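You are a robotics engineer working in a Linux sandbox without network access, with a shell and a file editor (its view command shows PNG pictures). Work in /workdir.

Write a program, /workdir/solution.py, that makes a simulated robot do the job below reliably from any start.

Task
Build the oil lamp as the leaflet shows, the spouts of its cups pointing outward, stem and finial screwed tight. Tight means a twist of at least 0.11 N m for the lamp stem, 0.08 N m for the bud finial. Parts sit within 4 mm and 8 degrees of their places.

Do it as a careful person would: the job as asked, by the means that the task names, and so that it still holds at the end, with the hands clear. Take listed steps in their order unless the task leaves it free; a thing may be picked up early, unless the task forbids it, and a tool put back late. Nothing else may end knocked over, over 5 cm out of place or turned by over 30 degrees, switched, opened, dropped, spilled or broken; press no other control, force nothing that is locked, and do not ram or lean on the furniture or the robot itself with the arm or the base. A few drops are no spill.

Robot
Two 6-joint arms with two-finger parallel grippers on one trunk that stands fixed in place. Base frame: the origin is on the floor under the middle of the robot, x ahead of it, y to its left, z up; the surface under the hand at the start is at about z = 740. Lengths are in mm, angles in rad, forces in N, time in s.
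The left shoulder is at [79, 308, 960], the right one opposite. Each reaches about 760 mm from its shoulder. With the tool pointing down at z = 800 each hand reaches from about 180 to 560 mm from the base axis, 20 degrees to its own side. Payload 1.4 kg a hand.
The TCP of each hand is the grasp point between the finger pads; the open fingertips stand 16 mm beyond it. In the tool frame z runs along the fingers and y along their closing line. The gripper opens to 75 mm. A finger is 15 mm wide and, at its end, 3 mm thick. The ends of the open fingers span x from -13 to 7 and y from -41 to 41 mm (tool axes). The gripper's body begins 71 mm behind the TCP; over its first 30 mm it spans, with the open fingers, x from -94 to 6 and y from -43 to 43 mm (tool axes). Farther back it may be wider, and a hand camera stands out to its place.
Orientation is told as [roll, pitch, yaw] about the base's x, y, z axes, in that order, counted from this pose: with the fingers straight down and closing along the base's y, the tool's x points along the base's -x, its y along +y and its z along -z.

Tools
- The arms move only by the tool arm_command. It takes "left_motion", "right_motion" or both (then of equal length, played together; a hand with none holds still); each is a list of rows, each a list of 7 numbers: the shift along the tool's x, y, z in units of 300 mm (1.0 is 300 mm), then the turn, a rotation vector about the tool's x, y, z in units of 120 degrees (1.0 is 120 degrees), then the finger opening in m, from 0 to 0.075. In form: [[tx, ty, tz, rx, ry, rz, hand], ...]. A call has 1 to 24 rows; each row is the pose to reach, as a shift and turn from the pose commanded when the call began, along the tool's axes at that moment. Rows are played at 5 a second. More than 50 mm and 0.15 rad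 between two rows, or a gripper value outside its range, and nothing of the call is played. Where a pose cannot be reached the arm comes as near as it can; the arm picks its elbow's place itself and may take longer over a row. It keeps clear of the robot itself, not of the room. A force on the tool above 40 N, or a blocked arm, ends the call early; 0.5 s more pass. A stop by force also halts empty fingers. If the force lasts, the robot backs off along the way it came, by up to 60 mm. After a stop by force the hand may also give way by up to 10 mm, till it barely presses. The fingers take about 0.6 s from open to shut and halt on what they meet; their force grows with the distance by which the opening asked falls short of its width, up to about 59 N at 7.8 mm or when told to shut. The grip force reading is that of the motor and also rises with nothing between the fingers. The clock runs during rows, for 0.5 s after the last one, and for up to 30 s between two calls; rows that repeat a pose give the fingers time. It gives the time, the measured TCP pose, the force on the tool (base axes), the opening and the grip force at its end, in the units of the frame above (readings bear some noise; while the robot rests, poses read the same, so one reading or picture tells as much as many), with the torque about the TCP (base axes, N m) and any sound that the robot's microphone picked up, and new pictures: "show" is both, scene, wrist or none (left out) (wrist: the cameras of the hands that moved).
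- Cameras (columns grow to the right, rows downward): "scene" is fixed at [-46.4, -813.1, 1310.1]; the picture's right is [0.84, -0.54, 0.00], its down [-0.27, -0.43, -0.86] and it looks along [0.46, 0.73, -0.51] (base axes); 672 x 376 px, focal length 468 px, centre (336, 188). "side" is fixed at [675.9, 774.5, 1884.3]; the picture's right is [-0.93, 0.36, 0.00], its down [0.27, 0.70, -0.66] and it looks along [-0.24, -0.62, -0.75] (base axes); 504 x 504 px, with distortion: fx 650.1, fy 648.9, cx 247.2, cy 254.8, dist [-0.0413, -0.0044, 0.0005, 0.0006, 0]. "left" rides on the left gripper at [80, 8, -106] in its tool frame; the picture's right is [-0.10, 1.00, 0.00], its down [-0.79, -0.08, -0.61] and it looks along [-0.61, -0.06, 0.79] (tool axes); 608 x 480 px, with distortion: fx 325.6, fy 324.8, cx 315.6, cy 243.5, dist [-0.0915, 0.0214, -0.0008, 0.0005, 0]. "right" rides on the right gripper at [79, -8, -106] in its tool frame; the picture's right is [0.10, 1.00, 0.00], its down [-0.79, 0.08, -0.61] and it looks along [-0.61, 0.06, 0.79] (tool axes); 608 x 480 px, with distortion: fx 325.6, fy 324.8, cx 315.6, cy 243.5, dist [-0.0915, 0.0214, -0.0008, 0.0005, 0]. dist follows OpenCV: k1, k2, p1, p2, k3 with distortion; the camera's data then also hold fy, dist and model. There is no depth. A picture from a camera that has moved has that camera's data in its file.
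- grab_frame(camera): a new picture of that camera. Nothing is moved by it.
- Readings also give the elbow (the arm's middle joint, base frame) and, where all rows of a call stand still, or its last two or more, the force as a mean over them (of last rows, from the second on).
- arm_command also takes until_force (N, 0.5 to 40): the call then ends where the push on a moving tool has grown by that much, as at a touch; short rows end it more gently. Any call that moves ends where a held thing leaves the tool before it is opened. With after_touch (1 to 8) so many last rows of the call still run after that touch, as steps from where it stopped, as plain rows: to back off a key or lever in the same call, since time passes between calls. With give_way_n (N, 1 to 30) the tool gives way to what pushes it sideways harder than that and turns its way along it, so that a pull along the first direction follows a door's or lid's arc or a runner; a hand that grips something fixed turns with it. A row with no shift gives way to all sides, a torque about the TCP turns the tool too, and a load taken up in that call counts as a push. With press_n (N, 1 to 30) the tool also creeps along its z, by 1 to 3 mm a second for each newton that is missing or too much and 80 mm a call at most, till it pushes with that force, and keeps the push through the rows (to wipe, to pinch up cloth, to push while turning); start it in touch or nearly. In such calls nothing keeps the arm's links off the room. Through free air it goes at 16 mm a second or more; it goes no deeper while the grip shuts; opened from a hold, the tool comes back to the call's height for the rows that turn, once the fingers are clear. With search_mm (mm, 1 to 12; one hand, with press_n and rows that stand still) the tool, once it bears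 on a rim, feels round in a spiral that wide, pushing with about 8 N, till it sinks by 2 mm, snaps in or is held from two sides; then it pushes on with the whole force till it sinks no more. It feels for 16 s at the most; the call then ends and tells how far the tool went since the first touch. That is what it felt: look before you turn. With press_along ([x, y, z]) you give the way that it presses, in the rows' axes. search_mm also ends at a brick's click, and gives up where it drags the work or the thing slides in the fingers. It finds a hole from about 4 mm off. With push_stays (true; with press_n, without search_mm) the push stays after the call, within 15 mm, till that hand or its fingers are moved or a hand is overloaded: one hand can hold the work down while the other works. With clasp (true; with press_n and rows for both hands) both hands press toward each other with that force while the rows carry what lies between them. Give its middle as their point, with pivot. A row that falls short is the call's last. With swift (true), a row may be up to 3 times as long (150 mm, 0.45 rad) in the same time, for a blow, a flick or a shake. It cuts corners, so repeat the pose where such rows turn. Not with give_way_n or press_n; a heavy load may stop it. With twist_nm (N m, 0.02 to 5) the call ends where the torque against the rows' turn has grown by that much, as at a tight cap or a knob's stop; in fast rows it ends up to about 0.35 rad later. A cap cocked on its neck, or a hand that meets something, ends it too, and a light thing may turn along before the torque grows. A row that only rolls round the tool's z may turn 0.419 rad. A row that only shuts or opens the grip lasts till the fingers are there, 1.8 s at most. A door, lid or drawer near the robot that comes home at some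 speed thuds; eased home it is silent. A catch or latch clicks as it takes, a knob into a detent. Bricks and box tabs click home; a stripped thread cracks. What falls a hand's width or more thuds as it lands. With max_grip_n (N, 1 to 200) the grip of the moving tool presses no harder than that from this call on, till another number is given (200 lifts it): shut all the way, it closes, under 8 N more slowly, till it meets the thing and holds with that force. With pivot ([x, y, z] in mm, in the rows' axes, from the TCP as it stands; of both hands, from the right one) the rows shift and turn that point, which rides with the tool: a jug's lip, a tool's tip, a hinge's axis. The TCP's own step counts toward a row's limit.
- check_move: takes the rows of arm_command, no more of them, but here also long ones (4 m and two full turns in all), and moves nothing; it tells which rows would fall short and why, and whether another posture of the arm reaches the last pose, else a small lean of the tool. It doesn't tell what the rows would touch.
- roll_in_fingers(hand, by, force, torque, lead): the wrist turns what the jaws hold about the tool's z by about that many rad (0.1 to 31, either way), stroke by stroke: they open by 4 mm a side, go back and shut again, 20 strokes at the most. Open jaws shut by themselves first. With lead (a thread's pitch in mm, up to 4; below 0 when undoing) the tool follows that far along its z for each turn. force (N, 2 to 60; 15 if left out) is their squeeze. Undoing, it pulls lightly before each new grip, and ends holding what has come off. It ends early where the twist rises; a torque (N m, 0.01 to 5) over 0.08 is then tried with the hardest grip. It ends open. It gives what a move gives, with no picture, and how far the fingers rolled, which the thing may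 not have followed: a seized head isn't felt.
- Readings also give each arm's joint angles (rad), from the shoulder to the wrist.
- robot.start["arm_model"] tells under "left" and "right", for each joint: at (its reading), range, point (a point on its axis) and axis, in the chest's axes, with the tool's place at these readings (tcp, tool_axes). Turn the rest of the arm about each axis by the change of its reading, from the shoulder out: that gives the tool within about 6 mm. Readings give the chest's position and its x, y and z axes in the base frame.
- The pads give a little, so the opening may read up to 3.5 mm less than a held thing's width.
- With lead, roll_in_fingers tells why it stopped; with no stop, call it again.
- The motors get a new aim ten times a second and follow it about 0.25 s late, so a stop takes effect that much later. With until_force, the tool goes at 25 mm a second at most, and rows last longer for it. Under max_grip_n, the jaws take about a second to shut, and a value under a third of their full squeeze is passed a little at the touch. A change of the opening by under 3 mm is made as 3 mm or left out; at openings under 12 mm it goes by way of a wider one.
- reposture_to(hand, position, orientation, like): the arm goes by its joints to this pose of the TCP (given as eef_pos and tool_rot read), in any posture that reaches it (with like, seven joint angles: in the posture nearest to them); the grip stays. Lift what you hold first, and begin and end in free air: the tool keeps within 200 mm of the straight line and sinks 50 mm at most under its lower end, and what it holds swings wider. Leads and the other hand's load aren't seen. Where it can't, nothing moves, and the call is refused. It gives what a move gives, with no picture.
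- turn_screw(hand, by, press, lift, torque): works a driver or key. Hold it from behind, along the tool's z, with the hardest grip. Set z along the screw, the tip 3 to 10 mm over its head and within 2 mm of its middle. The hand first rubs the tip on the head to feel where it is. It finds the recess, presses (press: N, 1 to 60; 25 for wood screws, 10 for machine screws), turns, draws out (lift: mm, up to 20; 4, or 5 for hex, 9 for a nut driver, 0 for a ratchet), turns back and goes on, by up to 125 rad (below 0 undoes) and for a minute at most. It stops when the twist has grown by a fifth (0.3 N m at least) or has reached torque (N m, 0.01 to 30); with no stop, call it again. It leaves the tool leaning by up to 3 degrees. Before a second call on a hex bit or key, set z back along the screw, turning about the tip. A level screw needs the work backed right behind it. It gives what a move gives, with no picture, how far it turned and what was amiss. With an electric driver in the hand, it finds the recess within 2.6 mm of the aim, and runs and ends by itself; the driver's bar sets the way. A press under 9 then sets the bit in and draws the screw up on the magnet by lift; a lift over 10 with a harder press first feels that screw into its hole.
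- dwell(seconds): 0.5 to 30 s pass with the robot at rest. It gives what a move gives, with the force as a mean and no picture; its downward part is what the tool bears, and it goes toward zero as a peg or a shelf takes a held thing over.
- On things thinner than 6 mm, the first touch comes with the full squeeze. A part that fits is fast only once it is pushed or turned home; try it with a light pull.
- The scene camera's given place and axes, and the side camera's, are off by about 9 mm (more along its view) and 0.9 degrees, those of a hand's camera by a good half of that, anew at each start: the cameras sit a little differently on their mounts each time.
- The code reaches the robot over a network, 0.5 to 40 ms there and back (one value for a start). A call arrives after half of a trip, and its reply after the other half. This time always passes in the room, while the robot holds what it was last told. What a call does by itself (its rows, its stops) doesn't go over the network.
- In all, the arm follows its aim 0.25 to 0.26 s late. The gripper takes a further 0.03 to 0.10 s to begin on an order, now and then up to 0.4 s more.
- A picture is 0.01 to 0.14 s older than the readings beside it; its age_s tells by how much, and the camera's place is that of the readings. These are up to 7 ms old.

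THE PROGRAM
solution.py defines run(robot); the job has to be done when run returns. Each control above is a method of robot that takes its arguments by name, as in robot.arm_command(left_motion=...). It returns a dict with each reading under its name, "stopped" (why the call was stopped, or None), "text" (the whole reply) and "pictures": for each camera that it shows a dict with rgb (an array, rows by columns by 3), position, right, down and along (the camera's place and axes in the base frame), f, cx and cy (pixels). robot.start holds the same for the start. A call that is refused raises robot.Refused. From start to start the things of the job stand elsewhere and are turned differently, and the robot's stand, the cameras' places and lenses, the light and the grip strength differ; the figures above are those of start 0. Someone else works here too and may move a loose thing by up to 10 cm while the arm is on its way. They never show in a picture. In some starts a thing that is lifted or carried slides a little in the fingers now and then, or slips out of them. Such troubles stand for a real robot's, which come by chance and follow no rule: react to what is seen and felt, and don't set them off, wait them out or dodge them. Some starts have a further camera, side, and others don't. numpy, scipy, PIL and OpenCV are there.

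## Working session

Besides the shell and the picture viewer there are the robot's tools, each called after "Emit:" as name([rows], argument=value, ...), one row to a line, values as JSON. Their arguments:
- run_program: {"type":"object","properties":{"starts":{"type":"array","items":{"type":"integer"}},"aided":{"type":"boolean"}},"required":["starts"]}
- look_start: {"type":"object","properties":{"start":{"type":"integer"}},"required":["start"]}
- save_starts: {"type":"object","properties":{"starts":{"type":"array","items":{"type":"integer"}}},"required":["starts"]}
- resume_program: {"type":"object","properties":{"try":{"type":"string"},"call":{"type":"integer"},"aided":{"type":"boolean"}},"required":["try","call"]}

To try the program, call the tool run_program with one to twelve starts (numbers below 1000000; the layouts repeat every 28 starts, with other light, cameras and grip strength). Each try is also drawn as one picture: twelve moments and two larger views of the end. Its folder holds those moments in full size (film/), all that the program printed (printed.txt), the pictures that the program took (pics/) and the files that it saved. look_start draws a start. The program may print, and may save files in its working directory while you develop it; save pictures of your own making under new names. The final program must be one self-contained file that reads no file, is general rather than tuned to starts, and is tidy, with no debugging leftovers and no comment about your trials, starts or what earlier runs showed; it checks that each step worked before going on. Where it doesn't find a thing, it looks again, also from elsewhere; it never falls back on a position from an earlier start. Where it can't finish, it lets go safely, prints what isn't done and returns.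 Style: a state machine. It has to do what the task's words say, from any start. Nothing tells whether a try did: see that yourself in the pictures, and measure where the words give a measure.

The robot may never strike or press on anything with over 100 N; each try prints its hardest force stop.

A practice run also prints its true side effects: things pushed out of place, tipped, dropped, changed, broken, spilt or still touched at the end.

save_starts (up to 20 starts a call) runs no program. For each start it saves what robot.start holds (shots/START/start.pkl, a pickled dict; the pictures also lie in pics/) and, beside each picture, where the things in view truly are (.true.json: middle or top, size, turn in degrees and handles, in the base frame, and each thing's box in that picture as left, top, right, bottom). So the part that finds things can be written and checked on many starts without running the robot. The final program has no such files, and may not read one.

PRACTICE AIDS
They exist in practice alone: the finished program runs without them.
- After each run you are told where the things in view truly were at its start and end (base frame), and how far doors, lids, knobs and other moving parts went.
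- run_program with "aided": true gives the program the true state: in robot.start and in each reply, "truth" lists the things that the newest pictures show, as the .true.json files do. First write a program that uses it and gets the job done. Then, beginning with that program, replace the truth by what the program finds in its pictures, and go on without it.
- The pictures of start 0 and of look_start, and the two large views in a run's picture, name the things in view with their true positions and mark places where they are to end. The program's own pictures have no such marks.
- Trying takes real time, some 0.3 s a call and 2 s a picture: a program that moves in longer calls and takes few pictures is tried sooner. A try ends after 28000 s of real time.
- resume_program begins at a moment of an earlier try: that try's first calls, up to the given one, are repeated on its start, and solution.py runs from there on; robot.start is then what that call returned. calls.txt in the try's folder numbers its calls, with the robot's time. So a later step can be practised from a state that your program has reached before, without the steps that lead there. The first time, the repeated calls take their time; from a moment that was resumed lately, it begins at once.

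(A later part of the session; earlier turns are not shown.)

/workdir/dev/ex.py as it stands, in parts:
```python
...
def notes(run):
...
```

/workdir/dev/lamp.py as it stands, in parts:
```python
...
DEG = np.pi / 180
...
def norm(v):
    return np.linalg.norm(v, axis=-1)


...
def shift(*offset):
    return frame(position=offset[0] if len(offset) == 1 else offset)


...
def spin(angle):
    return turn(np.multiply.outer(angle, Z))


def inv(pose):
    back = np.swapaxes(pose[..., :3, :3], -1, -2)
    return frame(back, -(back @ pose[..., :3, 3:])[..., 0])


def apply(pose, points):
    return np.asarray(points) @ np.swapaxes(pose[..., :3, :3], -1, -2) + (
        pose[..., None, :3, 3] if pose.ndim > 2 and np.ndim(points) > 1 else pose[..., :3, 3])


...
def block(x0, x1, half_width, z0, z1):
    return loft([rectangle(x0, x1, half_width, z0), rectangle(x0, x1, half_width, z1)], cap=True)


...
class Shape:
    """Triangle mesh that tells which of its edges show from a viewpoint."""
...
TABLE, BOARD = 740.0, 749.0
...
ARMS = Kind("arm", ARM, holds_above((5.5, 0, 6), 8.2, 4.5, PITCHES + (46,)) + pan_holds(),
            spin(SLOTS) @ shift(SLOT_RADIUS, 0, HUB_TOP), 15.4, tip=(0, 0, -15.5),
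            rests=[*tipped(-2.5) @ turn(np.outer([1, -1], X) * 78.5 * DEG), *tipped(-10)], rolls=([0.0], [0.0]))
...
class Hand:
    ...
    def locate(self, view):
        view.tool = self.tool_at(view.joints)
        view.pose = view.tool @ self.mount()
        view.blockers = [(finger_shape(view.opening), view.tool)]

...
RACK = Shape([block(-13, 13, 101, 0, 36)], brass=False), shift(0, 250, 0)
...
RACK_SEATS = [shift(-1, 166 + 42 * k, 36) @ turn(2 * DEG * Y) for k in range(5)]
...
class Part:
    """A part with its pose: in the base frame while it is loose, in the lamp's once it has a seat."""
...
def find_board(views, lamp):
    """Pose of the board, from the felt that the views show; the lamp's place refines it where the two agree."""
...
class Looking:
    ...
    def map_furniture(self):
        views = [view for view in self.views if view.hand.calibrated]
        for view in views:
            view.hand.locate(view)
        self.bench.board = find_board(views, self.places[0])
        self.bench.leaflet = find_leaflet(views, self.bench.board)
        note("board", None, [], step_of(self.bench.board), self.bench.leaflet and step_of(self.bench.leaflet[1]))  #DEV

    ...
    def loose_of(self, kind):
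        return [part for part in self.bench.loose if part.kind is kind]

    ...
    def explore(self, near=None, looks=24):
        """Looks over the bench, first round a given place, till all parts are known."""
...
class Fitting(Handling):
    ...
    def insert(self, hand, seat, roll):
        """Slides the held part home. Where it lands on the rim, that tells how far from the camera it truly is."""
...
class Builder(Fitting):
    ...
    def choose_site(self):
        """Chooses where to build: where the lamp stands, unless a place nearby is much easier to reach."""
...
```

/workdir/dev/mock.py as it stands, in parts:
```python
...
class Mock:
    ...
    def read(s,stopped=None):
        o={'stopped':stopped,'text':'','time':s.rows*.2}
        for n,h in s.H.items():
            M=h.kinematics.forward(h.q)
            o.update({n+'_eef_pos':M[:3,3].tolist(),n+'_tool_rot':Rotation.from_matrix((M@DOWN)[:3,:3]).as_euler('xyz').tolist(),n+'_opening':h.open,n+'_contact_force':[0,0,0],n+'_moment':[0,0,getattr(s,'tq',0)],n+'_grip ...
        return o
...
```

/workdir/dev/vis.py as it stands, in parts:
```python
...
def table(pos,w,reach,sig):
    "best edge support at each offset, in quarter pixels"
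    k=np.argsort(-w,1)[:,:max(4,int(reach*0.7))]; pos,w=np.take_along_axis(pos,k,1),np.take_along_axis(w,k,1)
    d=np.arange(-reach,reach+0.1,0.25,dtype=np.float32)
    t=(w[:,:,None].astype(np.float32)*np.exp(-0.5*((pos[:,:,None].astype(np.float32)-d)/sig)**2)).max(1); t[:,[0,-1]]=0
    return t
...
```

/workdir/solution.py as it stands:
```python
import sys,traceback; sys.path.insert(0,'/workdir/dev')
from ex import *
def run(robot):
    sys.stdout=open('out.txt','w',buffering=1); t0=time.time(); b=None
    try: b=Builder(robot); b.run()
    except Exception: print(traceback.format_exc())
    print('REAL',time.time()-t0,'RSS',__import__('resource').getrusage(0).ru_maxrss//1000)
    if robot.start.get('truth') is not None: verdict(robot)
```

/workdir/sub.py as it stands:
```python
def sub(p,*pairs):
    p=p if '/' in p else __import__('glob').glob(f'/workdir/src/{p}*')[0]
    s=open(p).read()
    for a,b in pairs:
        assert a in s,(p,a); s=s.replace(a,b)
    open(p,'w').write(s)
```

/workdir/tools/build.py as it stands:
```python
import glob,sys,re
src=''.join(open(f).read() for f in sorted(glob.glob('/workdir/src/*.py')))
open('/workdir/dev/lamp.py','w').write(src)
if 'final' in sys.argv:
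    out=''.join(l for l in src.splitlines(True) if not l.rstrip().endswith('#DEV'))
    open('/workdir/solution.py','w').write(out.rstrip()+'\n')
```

```bash
cd /workdir; python - <<'E'
import glob,re,numpy as np
np.set_printoptions(precision=1,suppress=True)
for d in sorted(glob.glob('runs/04[4-9]*')):
    try: L=open(d+'/out.txt').read()
    except: continue
    L=L.split(' site ')[0]
    R=[[float(x) for x in (m[0]+' '+m[1]).split()] for m in re.findall(r'rack#\d+ (\S+) \[([^\]]*)\]',L)]
    R=np.array([r for r in R if r[0]>0.4])
    print(d[5:], int(d.split('start')[1])%28, len(R), np.median(R[:,1:],0) if len(R) else None, R[:,1:].std(0) if len(R) else None)
E
```

```text
046_start114 2 5 [-1.3  1.8 -1. ] [0.4 0.3 0.5]
046_start116 4 5 [-2.8 -0.6  0.5] [0.4 0.9 0.4]
046_start118 6 3 [0.8 1.4 1. ] [0.4 0.2 0.6]
046_start120 8 5 [-1.2  3.5 -0.3] [0.7 0.2 0.8]
046_start121 9 5 [0.  0.6 0.5] [0.4 0.4 0.4]
046_start122 10 5 [-1.4  0.5 -1.4] [0.1 0.3 0.1]
046_start123 11 5 [-3.5  0.8 -1.3] [0.8 1.1 0.9]
046_start125 13 5 [1.  0.8 1.3] [0.3 0.2 0.6]
046_start126 14 5 [-0.6  0.2 -0.5] [1.3 1.2 0.9]
046_start134 22 5 [-1.2  1.8 -0.5] [0.5 0.4 0.2]
047_start142 2 5 [-1.2  2.5 -1.5] [1.  0.1 1.1]
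047_start143 3 5 [2.3 3.3 1.4] [0.7 0.2 0.7]
047_start146 6 4 [-1.1 15.2 -1.3] [1.7 2.7 2.4]
047_start157 17 5 [-1.   1.2 -0.6] [0.2 0.6 0.3]
047_start158 18 5 [-1.3  3.2 -1.4] [0.8 0.2 1.1]
047_start162 22 5 [2.  0.1 1.6] [1.7 1.  1. ]
047_start163 23 0 None None
047_start164 24 5 [-2.5  0.5 -0.3] [0.2 2.2 0.7]
048_start168 0 5 [-0.7  1.9  0.2] [0.5 0.2 0.8]
048_start170 2 5 [-1.1  2.  -1.8] [0.2 0.3 0.3]
048_start171 3 5 [-0.4  3.9  1.4] [0.9 0.2 1. ]
048_start175 7 5 [-0.6  1.6 -1.3] [1.1 0.1 1.1]
048_start183 15 5 [ 0.9  1.6 -0.9] [0.9 0.4 0.9]
048_start186 18 5 [-1.2  3.1 -1.4] [0.9 0.1 1.2]
048_start187 19 5 [4.3 0.3 2.2] [0.1 0.2 0.4]
048_start191 23 5 [-1.5  3.4 -1.8] [0.4 0.3 0.3]
049_start196 0 5 [-1.1  0.8  1.2] [0.6 0.7 0.5]
049_start201 5 5 [-1.1  1.   0.6] [0.2 1.  0.4]
049_start208 12 5 [ 0.2  2.8 -1.3] [0.9 0.2 1.1]
049_start215 19 5 [1.6 0.8 1.8] [1.5 0.9 1.2]
049_start216 20 5 [2.2 2.2 0.1] [2.1 0.8 1.3]
049_start217 21 5 [1.4 2.6 0.2] [1.2 0.2 1.2]
049_start222 26 5 [-8.1  1.5 -2.6] [0.8 0.6 0.9]
049_start223 27 5 [ 0.1  2.1 -1. ] [0.8 0.2 0.9]
```

```bash
cd /workdir; cat > tmp/ghost.py <<'E'
import sys,re,glob; sys.path.insert(0,'/workdir/dev')
from ex import *
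import lamp
for run in sys.argv[1:]:
    N=notes(run); L=open(glob.glob(f'/workdir/runs/{run}*')[0]+'/out.txt').read()
    b=re.findall(r's board \[([^\]]*)\]\[([^\]]*)\]',L)[-1]
    B=shift([float(x) for x in b[0].split()])@spin(float(b[1].split()[2])*DEG)
    out=[]
    for tag,k,name,m in re.findall(r's (part|anew|examine)#(\d+) (\w+) (\S+)',L):
        s,M=N[int(k)]().d['items'][0]
        p=apply(inv(B@RACK[1])@M,getattr(lamp,s).skin)
        sh=(abs(p-[0,0,18])<[13,101,18]).all(1).mean()
        if sh>0.02 and float(m)>0.3: out.append(f'{tag}{k}:{name}:{m}:{sh:.2f}')
    print(run,*out)
E
python tmp/ghost.py 049_start222 049_start215 047_start146 048_start187 049_start196 049_start216
```

```text
049_start222 part50:cup:0.41:0.17 examine73:arm:0.53:0.16 examine85:arm:0.54:0.12 examine99:arm:0.55:0.15 examine113:arm:0.68:0.16 examine123:arm:0.51:0.17 examine239:cup:0.37:0.03 examine241:cup:0.36:0.03 part261:cup:0.52:0.23 part263:cup:0.55:0.29 part265:cup:0.56:0.31 part279:cup:0.59:0.27 part281:cup:0.66:0.29 examine285:cup:0.34:0.33 part297:cup:0.40:0.17 part299:cup:0.42:0.15 part301:cup:0.55:0.17 examine307:cup:0.63:0.04
049_start215 examine67:arm:0.47:0.09 examine78:arm:0.47:0.09 examine98:arm:0.45:0.11 examine112:arm:0.37:0.10 examine141:arm:0.35:0.09 anew144:dish:0.49:0.13 examine151:arm:0.41:0.10 part219:arm:0.36:0.04 part227:arm:0.42:0.03 part258:arm:0.44:0.03 part289:arm:0.42:0.04 part320:arm:0.41:0.05
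047_start146 part33:arm:0.42:0.20 examine55:arm:0.59:0.12 examine71:arm:0.60:0.15 examine87:arm:0.58:0.15 examine97:arm:0.58:0.11 examine110:arm:0.61:0.21
048_start187 examine57:arm:0.61:0.10 examine68:arm:0.60:0.09 examine73:arm:0.61:0.09 examine83:arm:0.54:0.09 examine107:arm:0.56:0.09 examine128:arm:0.48:0.10
049_start196 examine63:arm:0.62:0.08 examine76:arm:0.57:0.09 examine86:arm:0.54:0.10 examine111:arm:0.43:0.10 examine137:arm:0.54:0.10
049_start216 part22:arm:0.34:0.12 examine71:arm:0.53:0.10 examine91:arm:0.53:0.13 examine102:arm:0.58:0.10 examine114:arm:0.60:0.10 examine127:arm:0.70:0.14
```

```bash
cd /workdir; cat sub.py | head -20; python - <<'E'
from sub import sub
sub('50',
('''    def floor(self, points):
        return BOARD if''','''    def in_rack(self, points):
        return (abs(apply(inv(self.board @ RACK[1]), points) - RACK_HALF * Z) < RACK_HALF).all(-1)

    def floor(self, points):
        return BOARD if'''),
('''RACK = Shape([block(-13, 13, 101, 0, 36)], brass=False), shift(0, 250, 0)''',
'''RACK_HALF = np.array([13.0, 101.0, 18.0])
RACK = Shape([block(-13, 13, 101, 0, 36)], brass=False), shift(0, 250, 0)'''))
sub('55',
('''    def map_furniture(self):
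        views = [view for view in self.views if view.hand.calibrated]
        for view in views:
            view.hand.locate(view)
        self.bench.board = find_board(views, self.places[0])
''','''    def map_furniture(self):
        """Places the board and the leaflet; the arms that stand in the rack tell the board's place best."""
        views = [view for view in self.views if view.hand.calibrated]
        for view in views:
            view.hand.locate(view)
        board = find_board(views, self.places[0])
        offsets = [(inv(board @ seat) @ arm.pose)[:3, 3] for seat in RACK_SEATS for arm in self.loose_of(ARMS)]
        racked = [offset[:2] for offset in offsets if norm(offset) < 20]
        self.bench.board = board @ shift(*np.median(racked, 0), 0) if len(racked) > 2 else board
'''),
('''        """Fits a part; its merit tells how well its edges and its metal show, and that it stays above the table."""''',
 '''        """Fits a part; its merit tells how well its edges and its metal show, and that it is not sunk in anything."""'''),
('''        above = np.interp(points[:, 2].min(), [TABLE - 22, TABLE - 10], [0, 1])
        return Part(kind, found.pose, found.score * min(metal / 0.7, 1) * above * (found.count > 25))''',
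'''        above = np.interp(points[:, 2].min(), [TABLE - 22, TABLE - 10], [0, 1])
        outside = kind is ARMS or self.bench.in_rack(points).mean() < 0.1
        return Part(kind, found.pose, found.score * min(metal / 0.7, 1) * above * outside * (found.count > 25))'''),
('''        across, down, distances = abs(seen[..., 0] / seen[..., 2]), seen[..., 1] / seen[..., 2], norm(seen)
        shows = (seen[..., 2] > 0) & (down > -0.66)''','''        depths, distances = np.maximum(seen[..., 2], 1), norm(seen)
        across, down = abs(seen[..., 0]) / depths, seen[..., 1] / depths
        shows = (depths > 1) & (down > -0.66)'''))
sub('80',('''        self.explore()
        self.choose_site()''','''        self.explore()
        self.map_furniture()
        self.choose_site()'''))
E
python tools/build.py; cat src/70_fitting*
```

```text
def sub(p,*pairs):
    p=p if '/' in p else __import__('glob').glob(f'/workdir/src/{p}*')[0]
    s=open(p).read()
    for a,b in pairs:
        assert a in s,(p,a); s=s.replace(a,b)
    open(p,'w').write(s)


# ---------------------------------------------------------------------------------------------
# Fitting a held part to the lamp
# ---------------------------------------------------------------------------------------------

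AIMS = np.r_[np.zeros((3, 3)), 1.3 * toward(np.array([0, 180, 90, 270]) * DEG)]
FAINT = 0.27
STROKE = 170 * DEG
TIGHT = 0.35


def in_place(kind, local):
    """Whether a pose in a seat's frame is that of a seated part, but for its thread."""
    return norm(local[:3, 3]) < 4 + kind.thread and lean_of(local) < 7 * DEG


class Fitting(Handling):
    """Lines a held part up with its seat by sight and lowers it; turns the lamp and its screws."""

    def see_fitted(self, views, part, others=(), doubts=(1,)):
        """Measures a part on the lamp; gives the best fit, and its pose in the frame of its seat."""
        kind, bench = part.kind, self.bench
        seat, others = bench.seat_pose(kind, part.seat), [*bench.lamp_shapes(part), *others]
        guess = seat @ shift(0, 0, np.clip((inv(seat) @ bench.pose_of(part))[2, 3], 0, kind.thread))
        modes = freedom([0.6, 0.6, 1.2 if kind.round else 0.7], [0.015, 0.025, 0.03])
        found = max((fit(view, kind.shape, guess, modes * doubt, others, 2) for view in views for doubt in doubts),
                    key=lambda each: each.score * min(each.count, 80))
        note("fitted", views[0], [(kind.shape, found.pose)], kind.name, part.seat, found.score, found.count, step_of(inv(seat) @ found.pose))  #DEV
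        if found.score > FAINT:
            part.pose = inv(bench.lamp.pose) @ found.pose
        return found, inv(seat) @ found.pose

    def see_seat(self, view, seat, doubt=2.0):
        hand = view.hand
        self.see_lamp(view, doubt)
        arm = self.bench.bearer(hand.part.kind, seat)
        if arm:
            self.see_fitted([view], arm, [(CUP, view.tool @ hand.held)])

    def sight(self, hand, seat):
        """Looks at lamp and held part, and gives the part's pose in the seat's frame."""
        view, kind = hand.look(), hand.part.kind
        self.see_seat(view, seat)
        modes = freedom([0.6, 0.3, 0.6], [0.01, 0.02, 0.015], inv(hand.held) @ shift(0, 0, 8))
        found = fit(view, kind.shape, view.tool @ hand.held, modes, self.bench.lamp_shapes())
        pose = found.pose
        if found.score < 0.75 * hand.match:
            self.see_held(view)
            pose = view.tool @ hand.held
        local = inv(self.bench.seat_pose(kind, seat)) @ pose
        note("sight", view, [(kind.shape, pose)] + self.bench.lamp_shapes(), self.lamp_score, found.score, step_of(local), hand.reading("contact_force"))  #DEV
        return local

    def over(self, hand, seat, height, roll=0.0):
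        """Tool pose that has the held part so high over its seat."""
        return self.bench.seat_pose(hand.part.kind, seat) @ shift(0, 0, height) @ spin(roll) @ inv(hand.held)

    def best_seat(self, hand):
        """The free seat to which the held part is brought most easily: (cost, seat, roll)."""
        kind, obstacles = hand.part.kind, self.bench.obstacles()
        rolls, choices = ROLLS if kind.round else np.zeros(1), []
        for seat in self.bench.free_seats(kind):
            tools = self.over(hand, seat, 0, rolls)
            costs = effort(hand, tools, hand.width + PLAY, obstacles, HEADROOM - 8)
            costs += 0.2 * hand.joints_for(tools)[0][:, 5] ** 2
            choices.append((costs.min(), seat, rolls[costs.argmin()]))
        return min(choices)

    def line_up(self, hand, seat, aim):
        """Turns the wrist joints till a turn of the shoulder alone would lead the tip to a point of the seat's mouth.

        Gives the shoulder's turn that takes the tip 3 mm into the mouth, or None if it is beside the mouth and too low.
        """
        kind = hand.part.kind
        hand.relax()
        for _ in range(5):
            local = self.sight(hand, seat)
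            tool, joints, place = hand.tool, hand.joints, self.bench.seat_pose(kind, seat)
            tip, mouth = apply(place @ local, kind.tip), apply(place, kind.tip + aim + kind.depth * Z)
            slides, turns = np.split(hand.kinematics.jacobian(joints + hand.deviation(joints)), 2)
            turns = tool[:3, :3] @ turns
            slides = tool[:3, :3] @ slides + np.cross(turns.T, tip - tool[:3, 3]).T
            twist = 0 if kind.round else -heading(local[:3, 0])
            wrist = np.linalg.solve(np.r_[slides, turns[2:]][:, [1, 3, 4, 5]], np.r_[mouth - tip, twist])[1:]
            miss, low = norm(slides[:2, 3:5] @ wrist[:2]), tip[2] < mouth[2] + 1
            note("  miss", None, [], (slides[:, 3:5] @ wrist[:2])[:2], twist / DEG, tip[2] - mouth[2])  #DEV
            if low and miss > 3.5:
                return None
            if low or miss < 0.5 and abs(twist) < 1 * DEG:
                break
            hand.creep(np.r_[0, 0, 0, wrist])
        return -max(tip[2] - mouth[2] + 3, 1) / slides[2, 1]

    def lower(self, hand, drop):
        """Brings the hovering part down by a turn of the shoulder alone."""
        aims, start = np.tile(hand.aim, (4, 1)), hand.bearing(hand.joints)[1] + hand.lags[int(drop > 0), 1]
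        aims[:, 1] = start + np.linspace(0, drop + 0.003 * np.sign(drop), 4)
        hand.play(aims)

    def push(self, hand, seat, roll):
        """Pushes the held part toward its seat as long as it sinks, and gives its pose in the seat's frame."""
        kind = hand.part.kind
        for beyond in (4, 10, 18):
            hand.line(self.over(hand, seat, kind.thread - beyond, roll), 3, touching=True)
            self.check_grip(hand)
            local = self.sight(hand, seat)
            short = kind.tip_offset(local)[2]
            regripped = 1.5 < short < kind.depth - 6 and self.grip_higher(hand, seat)
            if not regripped and not kind.home < short < kind.depth - 3.5 or norm(kind.tip_offset(local)[:2]) > 6:
                break
        return local

    def grip_higher(self, hand, seat):
        """Shifts the grip on an arm that is in its slot, if the fingertips would meet the hub before it is home."""
        tips = apply(inv(self.bench.lamp.pose) @ self.over(hand, seat, 0), finger_shape(hand.width).points)
        dip = (HUB_TOP - tips[norm(tips[:, :2]) < 31, 2]).max(initial=0)
        if dip > 0.5:
            pose = hand.tool @ hand.held
            hand.relax()
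            hand.grip(hand.width + 8)
            hand.line(shift(0, 0, dip + 2.5) @ hand.tool, 3, touching=True)
            hand.grip(0)
            hand.held = inv(hand.tool) @ pose
        return dip > 0.5

    def insert(self, hand, seat, roll):
        """Slides the held part home. Where it lands on the rim, that tells how far from the camera it truly is."""
        kind, drift, hover = hand.part.kind, np.zeros(3), 9
        self.travel(hand, self.over(hand, seat, kind.depth + 24, roll), hold=2)
        view = hand.look()
        self.see_held(view)
        self.see_seat(view, seat, 5)
        for aim in AIMS:
            hand.line(self.over(hand, seat, kind.depth + hover, roll), 5)
            drop = self.line_up(hand, seat, aim - drift)
            if drop is None:
                hand.line(shift(0, 0, 18) @ hand.tool, 4, touching=True)
                hover += 4
                continue
            self.lower(hand, drop)
            local = self.push(hand, seat, roll)
            landing = kind.tip_offset(local)
            if landing[2] < kind.home and norm(landing[:2]) < 5:
                return hand.line(self.over(hand, seat, min(landing[2], kind.thread), roll), 3, touching=True)
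            pose = self.bench.seat_pose(kind, seat) @ local
            if abs(landing[2] - kind.depth) < 4.5:
                ray = unit(apply(pose, kind.tip) - (hand.tool @ hand.mount())[:3, 3])
                pose = shift(ray * np.clip(0.8 * (kind.depth - landing[2]) / min(ray[2], -0.3), -3, 3)) @ pose
                drift = np.clip(drift + 0.5 * (landing - aim), -2, 2) * [1, 1, 0]
            hand.held = inv(hand.tool) @ pose
            hand.line(shift(0, 0, kind.depth + 14 - landing[2]) @ hand.tool, 4, touching=True)
            if landing[2] < kind.depth - 4.5:
                self.see_held(hand.look())
        raise Interrupted(f"the {kind.name} does not go into its seat")

    def sits(self, part, views):
        """Whether the views, as far as they show a fitted part, have it in its seat, and a cup's spout pointing outward."""
        found, local = self.see_fitted(views, part)
        if found.score < SEEN:
            found, local = self.see_fitted(views, part, doubts=(1, 3))
        if found.count < 40:
            return True
        if part.kind is CUPS:
            turns, others = found.pose @ spin(np.arange(4) * np.pi / 2), self.bench.lamp_shapes(part)
            merits = sum(turn_merits(view, CUP, turns, others) for view in views)
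            note("spout", None, [], merits - merits[0])  #DEV
            if merits.max() > merits[0] + 10:
                return False
        return found.score > FAINT and in_place(part.kind, local)

    def seated(self, part, seat):
        """Enters a part as fitted to a seat."""
        bench = self.bench
        part.seat, part.pose = seat, inv(bench.lamp.pose) @ bench.seat_pose(part.kind, seat) @ shift(0, 0, part.kind.thread)
        bench.fitted.append(part)

    def find_seated(self, kind, views):
        """Looks whether a free seat is taken after all, as by a part that has left the fingers on its way in."""
        for seat in self.bench.free_seats(kind):
            part = Part(kind, None)
            self.seated(part, seat)
            found, local = self.see_fitted(views, part)
            possible = self.missing(kind) + len(self.loose_of(kind)) >= 0
            if possible and found.score > SEEN and found.count > 50 and in_place(kind, local):
                self.lost_at = None
                self.forget_extra(kind)
            else:
                self.bench.fitted.remove(part)

    def leave(self, hand, part):
        """Lets go of a seated part and looks that it has stayed."""
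        self.let_go(hand)
        view = hand.look()
        self.see_lamp(view, 4)
        if not self.sits(part, [view]):
            raise Interrupted(f"the {part.kind.name} may not sit in its place")

    def unseat(self, view, part):
        """Takes a part that is off its seat for a loose one again."""
        pose = self.bench.pose_of(part)
        self.bench.fitted.remove(part)
        found = self.judge(view, part.kind, pose @ shift(0, 0, 4), self.bench.lamp_shapes(), 4, 0.15)
        note("unseated", view, [(part.kind.shape, found.pose)], found.merit, step_of(inv(pose) @ found.pose))  #DEV
        if found.merit > SEEN:
            self.enlist(found)
        raise Interrupted(f"the {part.kind.name} does not sit in its place")

    # Moving the lamp, and screwing

    def lamp_moves(self, angle, offset=np.zeros(3)):
        """Small displacements that add up to a turn about the lamp's axis and a shift."""
        parts = np.linspace(0, 1, int(max(abs(angle) / 0.1, norm(offset) / 12)) + 2)[:, None]
        return shift(parts * offset) @ turn(parts * angle * Z, self.bench.lamp.pose[:3, 3])

    def best_stroke(self, handles, moves):
        """The grasp on one of these parts that follows the moves best, and which part of them it can follow."""
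        bench, choices = self.bench, []
        for part in handles:
            tools = moves[:, None, None] @ bench.pose_of(part) @ part.kind.grasps
            obstacles, openings = bench.obstacles(part), part.kind.widths[:, None] + PLAY
            for hand in self.hands:
                reach = np.cumprod(hand.strain(tools) < 0.4, 0)[1:].mean(0)
                costs = effort(hand, tools[0], openings, obstacles) + (lean_of(tools[0] @ DOWN) / (25 * DEG)) ** 2
                costs += np.where(reach > 0, 3 / np.maximum(reach, 0.01), np.inf) + 0.3 * (hand in self.away)
                best = np.unravel_index(costs.argmin(), costs.shape)
                choices.append((Grasp(costs[best], hand, part, part.kind.grasps[best], part.kind.widths[best[0]]), reach[best]))
        grasp, reach = min(choices, key=lambda choice: choice[0].cost)
        note("stroke", None, [], grasp.part.kind.name, grasp.hand.name, grasp.cost, lean_of(self.tool_for(grasp) @ DOWN) / DEG, reach)  #DEV
        if not np.isfinite(grasp.cost):
            raise Interrupted(f"no hand can turn the {grasp.part.kind.name}")
        self.see_lamp(self.approach(grasp), 5)
        self.close_on(grasp)
        return grasp, reach

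    def sweep(self, hand, tools, **options):
        """Leads a hand through tool poses, of which it stands at the first."""
        joints, room = hand.joints_for(tools[1:])
        if room[:len(room) // 2 + 1].min() < -0.005:
            raise OutOfReach("out of reach")
        hand.follow(joints[np.minimum.accumulate(room) > -0.005], **options)

    def move_lamp(self, angle):
        """Turns the lamp on its foot and draws it toward its site.

        By the stem it turns clockwise only, and the hand bears some of its weight, as the stem may slip in the fingers.
        """
        bench = self.bench
        handles = (bench.fitted_of(STEMS) or bench.fitted_of(ARMS)).values()
        offset = (bench.site - bench.lamp.pose[:3, 3]) * [1, 1, 0]
        offset = unit(offset) * (min(norm(offset), 15) if handles else norm(offset) + 20)
        angle += np.sign(angle) * 6 * DEG
        grasp, reach = self.best_stroke(handles or [bench.lamp], self.lamp_moves(angle, offset))
        hand, before, tool = grasp.hand, bench.lamp.pose, grasp.hand.tool
        by_stem = grasp.part.kind is STEMS
        try:
            self.sweep(hand, shift(0, 0, 12 * by_stem) @ self.lamp_moves(reach * angle, reach * offset) @ self.tool_for(grasp))
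            note("swept", None, [], hand.reading("moment"), hand.reading("contact_force"))  #DEV
            hand.relax()
        finally:
            bench.lamp.pose = standing(place_of(hand.tool @ inv(tool) @ before))
        self.let_go(hand)
        self.see_lamp(hand.look(), 5, np.arange(-12, 24 - by_stem * reach * angle / DEG, 12))
        note("turned", None, [], reach * angle / DEG, reach * offset, heading((inv(before) @ bench.lamp.pose)[:3, 0]) / DEG, bench.lamp.pose[:3, 3] - before[:3, 3])  #DEV

    def twist(self, hand, tools):
        """One stroke of screwing; tells whether the thread resists with several times the twist that is asked."""
        try:
            self.sweep(hand, tools, twist_nm=TIGHT - 0.1)
        except Resisted as stop:
            note("resisted", None, [], str(stop), hand.reading("moment"))  #DEV
            self.sweep(hand, self.lamp_moves(-0.16) @ hand.tool, hold=2)
        return hand.reading("moment")[2] > TIGHT

    def screw(self, part):
        """Turns a seated part clockwise, stroke by stroke, till it resists or the whole lamp turns along."""
        grasp, reach = self.best_stroke([part], self.lamp_moves(-STROKE))
        hand, bench = grasp.hand, self.bench
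        start = shift(-bench.pose_of(part)[:3, 3]) @ self.tool_for(grasp)

        def stroke(height):
            return self.lamp_moves(-reach * STROKE) @ shift(bench.pose_of(part)[:3, 3] + height * Z) @ start

        for _ in range(int((part.kind.thread + 4) * 2 * np.pi / (reach * STROKE))):
            before, resists = bench.lamp.pose, self.twist(hand, stroke(-2))
            moment, force = hand.reading("moment"), hand.reading("contact_force")  #DEV
            hand.relax()
            hand.grip(grasp.width + 2 * PLAY)
            view = hand.look()
            self.see_lamp(view, 5, range(-36, 36, 12) if resists else (0, -12))
            height = self.see_fitted([view], part)[1][2, 3]
            turned = abs(wrap(heading((inv(before) @ bench.lamp.pose)[:3, 0]), SLOTS[1])) > 8 * DEG
            note("screwed", None, [], height, step_of(inv(before) @ bench.lamp.pose), moment, force)  #DEV
            part.tight = (resists or turned) and height < 2
            if part.tight:
                return self.let_go(hand)
            hand.sync()
            self.sweep(hand, stroke(1)[::-1])
            self.shut(grasp)
        raise Interrupted(f"the {part.kind.name} does not get tight")
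```

```bash
cd /workdir; python - <<'E'
from sub import sub
sub('55',('''            if near is None:
                self.views.append(view)''','''            if self.bench.site is None:
                self.views.append(view)'''))
E
python tools/build.py; cat solution.py; cat tools/build.py
```

```text
import sys,traceback; sys.path.insert(0,'/workdir/dev')
from ex import *
def run(robot):
    sys.stdout=open('out.txt','w',buffering=1); t0=time.time(); b=None
    try: b=Builder(robot); b.run()
    except Exception: print(traceback.format_exc())
    print('REAL',time.time()-t0,'RSS',__import__('resource').getrusage(0).ru_maxrss//1000)
    if robot.start.get('truth') is not None: verdict(robot)
import glob,sys,re
src=''.join(open(f).read() for f in sorted(glob.glob('/workdir/src/*.py')))
open('/workdir/dev/lamp.py','w').write(src)
if 'final' in sys.argv:
    out=''.join(l for l in src.splitlines(True) if not l.rstrip().endswith('#DEV'))
    open('/workdir/solution.py','w').write(out.rstrip()+'\n')
```

Emit:
run_program(starts=[250,243,225,227,230,232,234,239])

```text
start 250: the program ran to its end; ended at 1786 s after 1282 calls; force stops 0; side effects: none; picture: runs/050_start250/film.png
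truly, at the start (base frame, mm): lamp arm middle [554.0, 334.0, 780.0], turned 0.0 degrees; oil cup middle [704.0, -191.0, 756.0], turned -89.0 degrees; lamp arm middle [554.0, 292.0, 780.0], turned 0.0 degrees; oil cup middle [374.0, 42.0, 762.0], turned 146.0 degrees; lamp arm middle [554.0, 250.0, 780.0], turned 0.0 degrees; oil cup middle [635.0, -97.0, 762.0], turned 18.0 degrees; lamp arm middle [554.0, 208.0, 780.0], turned 0.0 degrees; oil cup middle [416.0, -388.0, 753.0], turned 22.0 degrees; lamp arm middle [554.0, 166.0, 780.0], turned 0.0 degrees; oil cup middle [686.0, -354.0, 758.0], turned -149.0 degrees; locking collar middle [468.0, 181.0, 757.0], turned 87.0 degrees; top dish middle [509.0, -155.0, 761.0], turned 34.0 degrees; lamp stem middle [379.0, 172.0, 760.0], turned 54.0 degrees; bud finial middle [497.0, -253.0, 760.0], turned 168.0 degrees; oil lamp base middle [525.0, 0.0, 805.0], turned -90.0 degrees; red felt board middle [515.0, 0.0, 762.0], turned -90.0 degrees
truly, at the end (base frame, mm): lamp arm middle [445.0, -18.0, 821.0], turned -73.0 degrees; oil cup middle [460.0, 130.0, 844.0], turned 71.0 degrees; lamp arm middle [488.0, 37.0, 821.0], turned -1.0 degrees; oil cup middle [352.0, 98.0, 844.0], turned 143.0 degrees; lamp arm middle [380.0, 5.0, 821.0], turned -145.0 degrees; oil cup middle [525.0, 37.0, 844.0], turned -2.0 degrees; lamp arm middle [382.0, 75.0, 821.0], turned 143.0 degrees; oil cup middle [456.0, -54.0, 844.0], turned -74.0 degrees; lamp arm middle [448.0, 95.0, 821.0], turned 71.0 degrees; oil cup middle [349.0, -16.0, 844.0], turned -145.0 degrees; locking collar middle [429.0, 39.0, 844.0], turned 17.0 degrees; top dish middle [428.0, 40.0, 920.0], turned -29.0 degrees; lamp stem middle [428.0, 39.0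, 897.0], turned 34.0 degrees; bud finial middle [428.0, 39.0, 954.0], turned 116.0 degrees; red pill case middle [430.0, 625.0, 749.0], turned 90.0 degrees; brown mailer right front ear middle [396.0, 775.0, 741.0], turned to -0.0 degrees (shut 90.0, open 0.0)
truly, parts that move: brown mailer right front ear turns from 90 (shut) to 0 (open) degrees: -0 at the start, -0 to -0 on the way, -0 at the end

start 243: the program ran to its end; ended at 1313 s after 822 calls; force stops 0; side effects: none; picture: runs/050_start243/film.png
truly, at the start (base frame, mm): lamp arm middle [699.0, -156.0, 780.0], turned -45.0 degrees; oil cup middle [171.0, -662.0, 754.0], turned -59.0 degrees; lamp arm middle [669.0, -185.0, 780.0], turned -45.0 degrees; oil cup middle [487.0, -475.0, 762.0], turned -136.0 degrees; lamp arm middle [639.0, -215.0, 780.0], turned -45.0 degrees; oil cup middle [94.0, -529.0, 762.0], turned -154.0 degrees; lamp arm middle [610.0, -245.0, 780.0], turned -45.0 degrees; oil cup middle [223.0, -408.0, 762.0], turned -139.0 degrees; lamp arm middle [580.0, -275.0, 780.0], turned -45.0 degrees; oil cup middle [277.0, -309.0, 762.0], turned -53.0 degrees; locking collar middle [571.0, -65.0, 757.0], turned 12.0 degrees; top dish middle [287.0, -618.0, 761.0], turned -145.0 degrees; lamp stem middle [555.0, -499.0, 754.0], turned -15.0 degrees; bud finial middle [232.0, -692.0, 758.0], turned -121.0 degrees; oil lamp base middle [442.0, -371.0, 805.0], turned -135.0 degrees; red felt board middle [435.0, -364.0, 762.0], turned -135.0 degrees
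truly, at the end (base frame, mm): lamp arm middle [506.0, -364.0, 821.0], turned 8.0 degrees; oil cup middle [378.0, -439.0, 844.0], turned -136.0 degrees; lamp arm middle [474.0, -426.0, 821.0], turned -64.0 degrees; oil cup middle [465.0, -277.0, 844.0], turned 80.0 degrees; lamp arm middle [458.0, -314.0, 821.0], turned 80.0 degrees; oil cup middle [362.0, -327.0, 844.0], turned 152.0 degrees; lamp arm middle [396.0, -345.0, 821.0], turned 152.0 degrees; oil cup middle [543.0, -359.0, 844.0], turned 7.0 degrees; lamp arm middle [405.0, -413.0, 821.0], turned -136.0 degrees; oil cup middle [490.0, -459.0, 844.0], turned -64.0 degrees; locking collar middle [448.0, -372.0, 844.0], turned -130.0 degrees; top dish middle [447.0, -372.0, 920.0], turned -42.0 degrees; lamp stem middle [448.0, -372.0, 897.0], turned -21.0 degrees; bud finial middle [448.0, -372.0, 954.0], turned 78.0 degrees; oil lamp base middle [448.0, -372.0, 805.0], turned 62.0 degrees; red felt board middle [435.0, -364.0, 762.0], turned -135.0 degrees

start 225: the program ran to its end; ended at 1242 s after 775 calls; force stops 0; side effects: none; picture: runs/050_start225/film.png
truly, at the start (base frame, mm): lamp arm middle [504.0, 384.0, 780.0], turned 0.0 degrees; oil cup middle [590.0, -65.0, 762.0], turned 84.0 degrees; lamp arm middle [504.0, 342.0, 780.0], turned 0.0 degrees; oil cup middle [435.0, -62.0, 762.0], turned -88.0 degrees; lamp arm middle [504.0, 300.0, 780.0], turned 0.0 degrees; oil cup middle [449.0, -242.0, 762.0], turned -124.0 degrees; lamp arm middle [504.0, 258.0, 780.0], turned 0.0 degrees; oil cup middle [379.0, -140.0, 762.0], turned 116.0 degrees; lamp arm middle [504.0, 216.0, 780.0], turned 0.0 degrees; oil cup middle [387.0, -345.0, 753.0], turned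 -177.0 degrees; locking collar middle [589.0, 149.0, 757.0], turned -25.0 degrees; top dish middle [607.0, -264.0, 761.0], turned 177.0 degrees; lamp stem middle [706.0, 324.0, 752.0], turned 33.0 degrees; bud finial middle [364.0, 85.0, 760.0], turned 111.0 degrees; oil lamp base middle [475.0, 50.0, 805.0], turned -90.0 degrees; red pill case middle [380.0, 675.0, 749.0], turned 90.0 degrees
truly, at the end (base frame, mm): lamp arm middle [390.0, 120.0, 821.0], turned 68.0 degrees; oil cup middle [405.0, 155.0, 844.0], turned 67.0 degrees; lamp arm middle [383.0, 8.0, 821.0], turned -76.0 degrees; oil cup middle [392.0, -28.0, 844.0], turned -77.0 degrees; lamp arm middle [428.0, 62.0, 821.0], turned -4.0 degrees; oil cup middle [465.0, 59.0, 844.0], turned -4.0 degrees; lamp arm middle [318.0, 34.0, 821.0], turned -148.0 degrees; oil cup middle [294.0, 128.0, 844.0], turned 140.0 degrees; lamp arm middle [323.0, 103.0, 821.0], turned 140.0 degrees; oil cup middle [286.0, 14.0, 844.0], turned -148.0 degrees; locking collar middle [368.0, 65.0, 844.0], turned -58.0 degrees; top dish middle [369.0, 66.0, 920.0], turned -128.0 degrees; lamp stem middle [369.0, 65.0, 897.0], turned 80.0 degrees; bud finial middle [369.0, 65.0, 954.0], turned 42.0 degrees; red pill case middle [380.0, 675.0, 749.0], turned 90.0 degrees; brass paperweight middle [470.0, 675.0, 748.0], turned 100.0 degrees

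start 227: the program ran to its end; ended at 1328 s after 817 calls; force stops 0; side effects: none; picture: runs/050_start227/film.png
truly, at the start (base frame, mm): lamp arm middle [504.0, 384.0, 780.0], turned 0.0 degrees; oil cup middle [395.0, 185.0, 762.0], turned 12.0 degrees; lamp arm middle [504.0, 342.0, 780.0], turned 0.0 degrees; oil cup middle [375.0, -347.0, 753.0], turned -82.0 degrees; lamp arm middle [504.0, 300.0, 780.0], turned 0.0 degrees; oil cup middle [655.0, -85.0, 757.0], turned -94.0 degrees; lamp arm middle [504.0, 258.0, 780.0], turned 0.0 degrees; oil cup middle [602.0, 47.0, 762.0], turned -31.0 degrees; lamp arm middle [504.0, 216.0, 780.0], turned 0.0 degrees; oil cup middle [436.0, -147.0, 762.0], turned 164.0 degrees; locking collar middle [650.0, 152.0, 753.0], turned -104.0 degrees; top dish middle [484.0, -344.0, 755.0], turned -65.0 degrees; lamp stem middle [319.0, 27.0, 760.0], turned -14.0 degrees; bud finial middle [500.0, -166.0, 760.0], turned -139.0 degrees; red pill case middle [380.0, 675.0, 749.0], turned 90.0 degrees; brass paperweight middle [470.0, 675.0, 748.0], turned 100.0 degrees
truly, at the end (base frame, mm): lamp arm middle [390.0, -9.0, 821.0], turned -75.0 degrees; oil cup middle [293.0, -5.0, 844.0], turned -147.0 degrees; lamp arm middle [325.0, 16.0, 821.0], turned -147.0 degrees; oil cup middle [400.0, -45.0, 844.0], turned -75.0 degrees; lamp arm middle [434.0, 45.0, 821.0], turned -3.0 degrees; oil cup middle [409.0, 139.0, 844.0], turned 69.0 degrees; lamp arm middle [396.0, 103.0, 821.0], turned 69.0 degrees; oil cup middle [471.0, 44.0, 844.0], turned -3.0 degrees; lamp arm middle [329.0, 85.0, 821.0], turned 141.0 degrees; oil cup middle [299.0, 109.0, 844.0], turned 141.0 degrees; locking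 collar middle [374.0, 48.0, 844.0], turned -138.0 degrees; top dish middle [374.0, 48.0, 920.0], turned 63.0 degrees; lamp stem middle [375.0, 48.0, 897.0], turned -69.0 degrees; bud finial middle [375.0, 48.0, 954.0], turned 123.0 degrees; red pill case middle [380.0, 675.0, 749.0], turned 90.0 degrees; brass paperweight middle [470.0, 675.0, 748.0], turned 100.0 degrees

start 230: the program ran to its end; ended at 1368 s after 816 calls; force stops 0; side effects: none; picture: runs/050_start230/film.png
truly, at the start (base frame, mm): lamp arm middle [554.0, 434.0, 780.0], turned 0.0 degrees; oil cup middle [489.0, -187.0, 762.0], turned 12.0 degrees; lamp arm middle [554.0, 392.0, 780.0], turned 0.0 degrees; oil cup middle [364.0, -151.0, 762.0], turned -19.0 degrees; lamp arm middle [554.0, 350.0, 780.0], turned 0.0 degrees; oil cup middle [606.0, -42.0, 762.0], turned -67.0 degrees; lamp arm middle [554.0, 308.0, 780.0], turned 0.0 degrees; oil cup middle [408.0, 105.0, 762.0], turned 175.0 degrees; lamp arm middle [554.0, 266.0, 780.0], turned 0.0 degrees; oil cup middle [653.0, 66.0, 762.0], turned 76.0 degrees; locking collar middle [465.0, 351.0, 757.0], turned 95.0 degrees; top dish middle [616.0, -155.0, 761.0], turned -126.0 degrees; lamp stem middle [387.0, 407.0, 761.0], turned 176.0 degrees; bud finial middle [390.0, 28.0, 760.0], turned -53.0 degrees; red pill case middle [430.0, 725.0, 749.0], turned 90.0 degrees
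truly, at the end (base frame, mm): lamp arm middle [380.0, 126.0, 821.0], turned 145.0 degrees; oil cup middle [459.0, 1.0, 844.0], turned -72.0 degrees; lamp arm middle [446.0, 148.0, 821.0], turned 73.0 degrees; oil cup middle [525.0, 93.0, 844.0], turned 1.0 degrees; lamp arm middle [381.0, 57.0, 821.0], turned -143.0 degrees; oil cup middle [457.0, 185.0, 844.0], turned 73.0 degrees; lamp arm middle [487.0, 93.0, 821.0], turned 1.0 degrees; oil cup middle [350.0, 34.0, 844.0], turned -144.0 degrees; lamp arm middle [447.0, 36.0, 821.0], turned -71.0 degrees; oil cup middle [349.0, 148.0, 844.0], turned 148.0 degrees; locking collar middle [429.0, 93.0, 844.0], turned 156.0 degrees; top dish middle [428.0, 93.0, 920.0], turned -66.0 degrees; lamp stem middle [428.0, 92.0, 897.0], turned 21.0 degrees; bud finial middle [428.0, 92.0, 954.0], turned -31.0 degrees; red pill case middle [430.0, 725.0, 749.0], turned 90.0 degrees

start 232: the program ran to its end; ended at 1408 s after 902 calls; force stops 0; side effects: none; picture: runs/050_start232/film.png
truly, at the start (base frame, mm): lamp arm middle [454.0, 384.0, 780.0], turned 0.0 degrees; oil cup middle [316.0, 83.0, 762.0], turned -99.0 degrees; lamp arm middle [454.0, 342.0, 780.0], turned 0.0 degrees; oil cup middle [299.0, -69.0, 762.0], turned 44.0 degrees; lamp arm middle [454.0, 300.0, 780.0], turned 0.0 degrees; oil cup middle [541.0, -258.0, 762.0], turned 148.0 degrees; lamp arm middle [454.0, 258.0, 780.0], turned 0.0 degrees; oil cup middle [599.0, -154.0, 753.0], turned 67.0 degrees; lamp arm middle [454.0, 216.0, 780.0], turned 0.0 degrees; oil cup middle [273.0, 12.0, 762.0], turned -1.0 degrees; locking collar middle [537.0, 116.0, 757.0], turned 49.0 degrees; top dish middle [424.0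, -137.0, 761.0], turned -73.0 degrees; lamp stem middle [303.0, 254.0, 760.0], turned 168.0 degrees; bud finial middle [536.0, -339.0, 751.0], turned 169.0 degrees; oil lamp base middle [425.0, 50.0, 805.0], turned -90.0 degrees; red felt board middle [415.0, 50.0, 762.0], turned -90.0 degrees
truly, at the end (base frame, mm): lamp arm middle [420.0, -3.0, 821.0], turned -99.0 degrees; oil cup middle [497.0, 125.0, 844.0], turned 45.0 degrees; lamp arm middle [371.0, 46.0, 821.0], turned -171.0 degrees; oil cup middle [415.0, -40.0, 844.0], turned -99.0 degrees; lamp arm middle [402.0, 108.0, 821.0], turned 117.0 degrees; oil cup middle [516.0, 12.0, 844.0], turned -27.0 degrees; lamp arm middle [471.0, 98.0, 821.0], turned 45.0 degrees; oil cup middle [334.0, 40.0, 844.0], turned -172.0 degrees; lamp arm middle [482.0, 29.0, 821.0], turned -27.0 degrees; oil cup middle [384.0, 141.0, 844.0], turned 117.0 degrees; locking collar middle [430.0, 56.0, 844.0], turned -164.0 degrees; top dish middle [429.0, 56.0, 920.0], turned -56.0 degrees; lamp stem middle [429.0, 55.0, 897.0], turned -178.0 degrees; bud finial middle [429.0, 55.0, 954.0], turned -59.0 degrees; red pill case middle [330.0, 675.0, 749.0], turned 90.0 degrees; brass paperweight middle [420.0, 675.0, 748.0], turned 100.0 degrees

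start 234: the program ran to its end; ended at 1495 s after 1045 calls; force stops 0; side effects: none; picture: runs/050_start234/film.png
truly, at the start (base frame, mm): lamp arm middle [504.0, 284.0, 780.0], turned 0.0 degrees; oil cup middle [313.0, -19.0, 762.0], turned -145.0 degrees; lamp arm middle [504.0, 242.0, 780.0], turned 0.0 degrees; oil cup middle [321.0, -148.0, 762.0], turned -23.0 degrees; lamp arm middle [504.0, 200.0, 780.0], turned 0.0 degrees; oil cup middle [432.0, -166.0, 762.0], turned -129.0 degrees; lamp arm middle [504.0, 158.0, 780.0], turned 0.0 degrees; oil cup middle [641.0, -137.0, 753.0], turned -152.0 degrees; lamp arm middle [504.0, 116.0, 780.0], turned 0.0 degrees; oil cup middle [359.0, -331.0, 762.0], turned 126.0 degrees; locking collar middle [329.0, 92.0, 757.0], turned -2.0 degrees; top dish middle [581.0, -300.0, 761.0], turned -97.0 degrees; lamp stem middle [424.0, 214.0, 761.0], turned 82.0 degrees; bud finial middle [623.0, -33.0, 760.0], turned 94.0 degrees; oil lamp base middle [475.0, -50.0, 805.0], turned -90.0 degrees; red pill case middle [380.0, 575.0, 749.0], turned 90.0 degrees
truly, at the end (base frame, mm): lamp arm middle [401.0, -43.0, 821.0], turned -61.0 degrees; oil cup middle [384.0, 105.0, 844.0], turned 83.0 degrees; lamp arm middle [333.0, -35.0, 821.0], turned -133.0 degrees; oil cup middle [467.0, 27.0, 844.0], turned 11.0 degrees; lamp arm middle [319.0, 33.0, 821.0], turned 155.0 degrees; oil cup middle [307.0, -63.0, 844.0], turned -133.0 degrees; lamp arm middle [380.0, 67.0, 821.0], turned 83.0 degrees; oil cup middle [419.0, -76.0, 844.0], turned -61.0 degrees; lamp arm middle [431.0, 20.0, 821.0], turned 11.0 degrees; oil cup middle [285.0, 49.0, 844.0], turned 155.0 degrees; locking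 collar middle [373.0, 8.0, 844.0], turned -151.0 degrees; top dish middle [372.0, 8.0, 920.0], turned -91.0 degrees; lamp stem middle [373.0, 9.0, 897.0], turned -121.0 degrees; bud finial middle [373.0, 9.0, 954.0], turned 112.0 degrees; red pill case middle [380.0, 575.0, 749.0], turned 90.0 degrees; brown mailer right inner wall middle [430.0, 653.0, 741.0], turned to 0.0 degrees (shut 90.0, open 0.0)
truly, parts that move: brown mailer right front ear turns from 90 (shut) to 0 (open) degrees: -0 at the start, -0 to -0 on the way, -0 at the end; brown mailer right inner wall turns from 90 (shut) to 0 (open) degrees: 0 at the start, 0 to 0 on the way, 0 at the end

start 239: the program ran to its end; ended at 1392 s after 889 calls; force stops 0; side effects: none; picture: runs/050_start239/film.png
truly, at the start (base frame, mm): lamp arm middle [504.0, 384.0, 780.0], turned 0.0 degrees; oil cup middle [305.0, -346.0, 753.0], turned -146.0 degrees; lamp arm middle [504.0, 342.0, 780.0], turned 0.0 degrees; oil cup middle [434.0, -322.0, 762.0], turned -81.0 degrees; lamp arm middle [504.0, 300.0, 780.0], turned 0.0 degrees; oil cup middle [469.0, -188.0, 762.0], turned 127.0 degrees; lamp arm middle [504.0, 258.0, 780.0], turned 0.0 degrees; oil cup middle [601.0, -155.0, 762.0], turned 170.0 degrees; lamp arm middle [504.0, 216.0, 780.0], turned 0.0 degrees; oil cup middle [340.0, -24.0, 762.0], turned 92.0 degrees; locking collar middle [599.0, 38.0, 757.0], turned 73.0 degrees; top dish middle [636.0, -272.0, 758.0], turned -120.0 degrees; lamp stem middle [392.0, 248.0, 760.0], turned 73.0 degrees; bud finial middle [479.0, -101.0, 760.0], turned -37.0 degrees; red pill case middle [380.0, 675.0, 749.0], turned 90.0 degrees; brass paperweight middle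 [470.0, 675.0, 748.0], turned 100.0 degrees
truly, at the end (base frame, mm): lamp arm middle [402.0, -3.0, 821.0], turned -58.0 degrees; oil cup middle [466.0, 70.0, 844.0], turned 14.0 degrees; lamp arm middle [333.0, 2.0, 821.0], turned -130.0 degrees; oil cup middle [309.0, -27.0, 844.0], turned -130.0 degrees; lamp arm middle [316.0, 69.0, 821.0], turned 158.0 degrees; oil cup middle [281.0, 83.0, 844.0], turned 158.0 degrees; lamp arm middle [429.0, 61.0, 821.0], turned 14.0 degrees; oil cup middle [422.0, -35.0, 844.0], turned -58.0 degrees; lamp arm middle [375.0, 106.0, 821.0], turned 86.0 degrees; oil cup middle [378.0, 144.0, 844.0], turned 86.0 degrees; locking collar middle [371.0, 47.0, 844.0], turned 3.0 degrees; top dish middle [371.0, 48.0, 920.0], turned -13.0 degrees; lamp stem middle [371.0, 47.0, 897.0], turned -87.0 degrees; bud finial middle [371.0, 47.0, 954.0], turned 132.0 degrees; red pill case middle [380.0, 675.0, 749.0], turned 90.0 degrees; brass paperweight middle [470.0, 675.0, 748.0], turned 100.0 degrees
```

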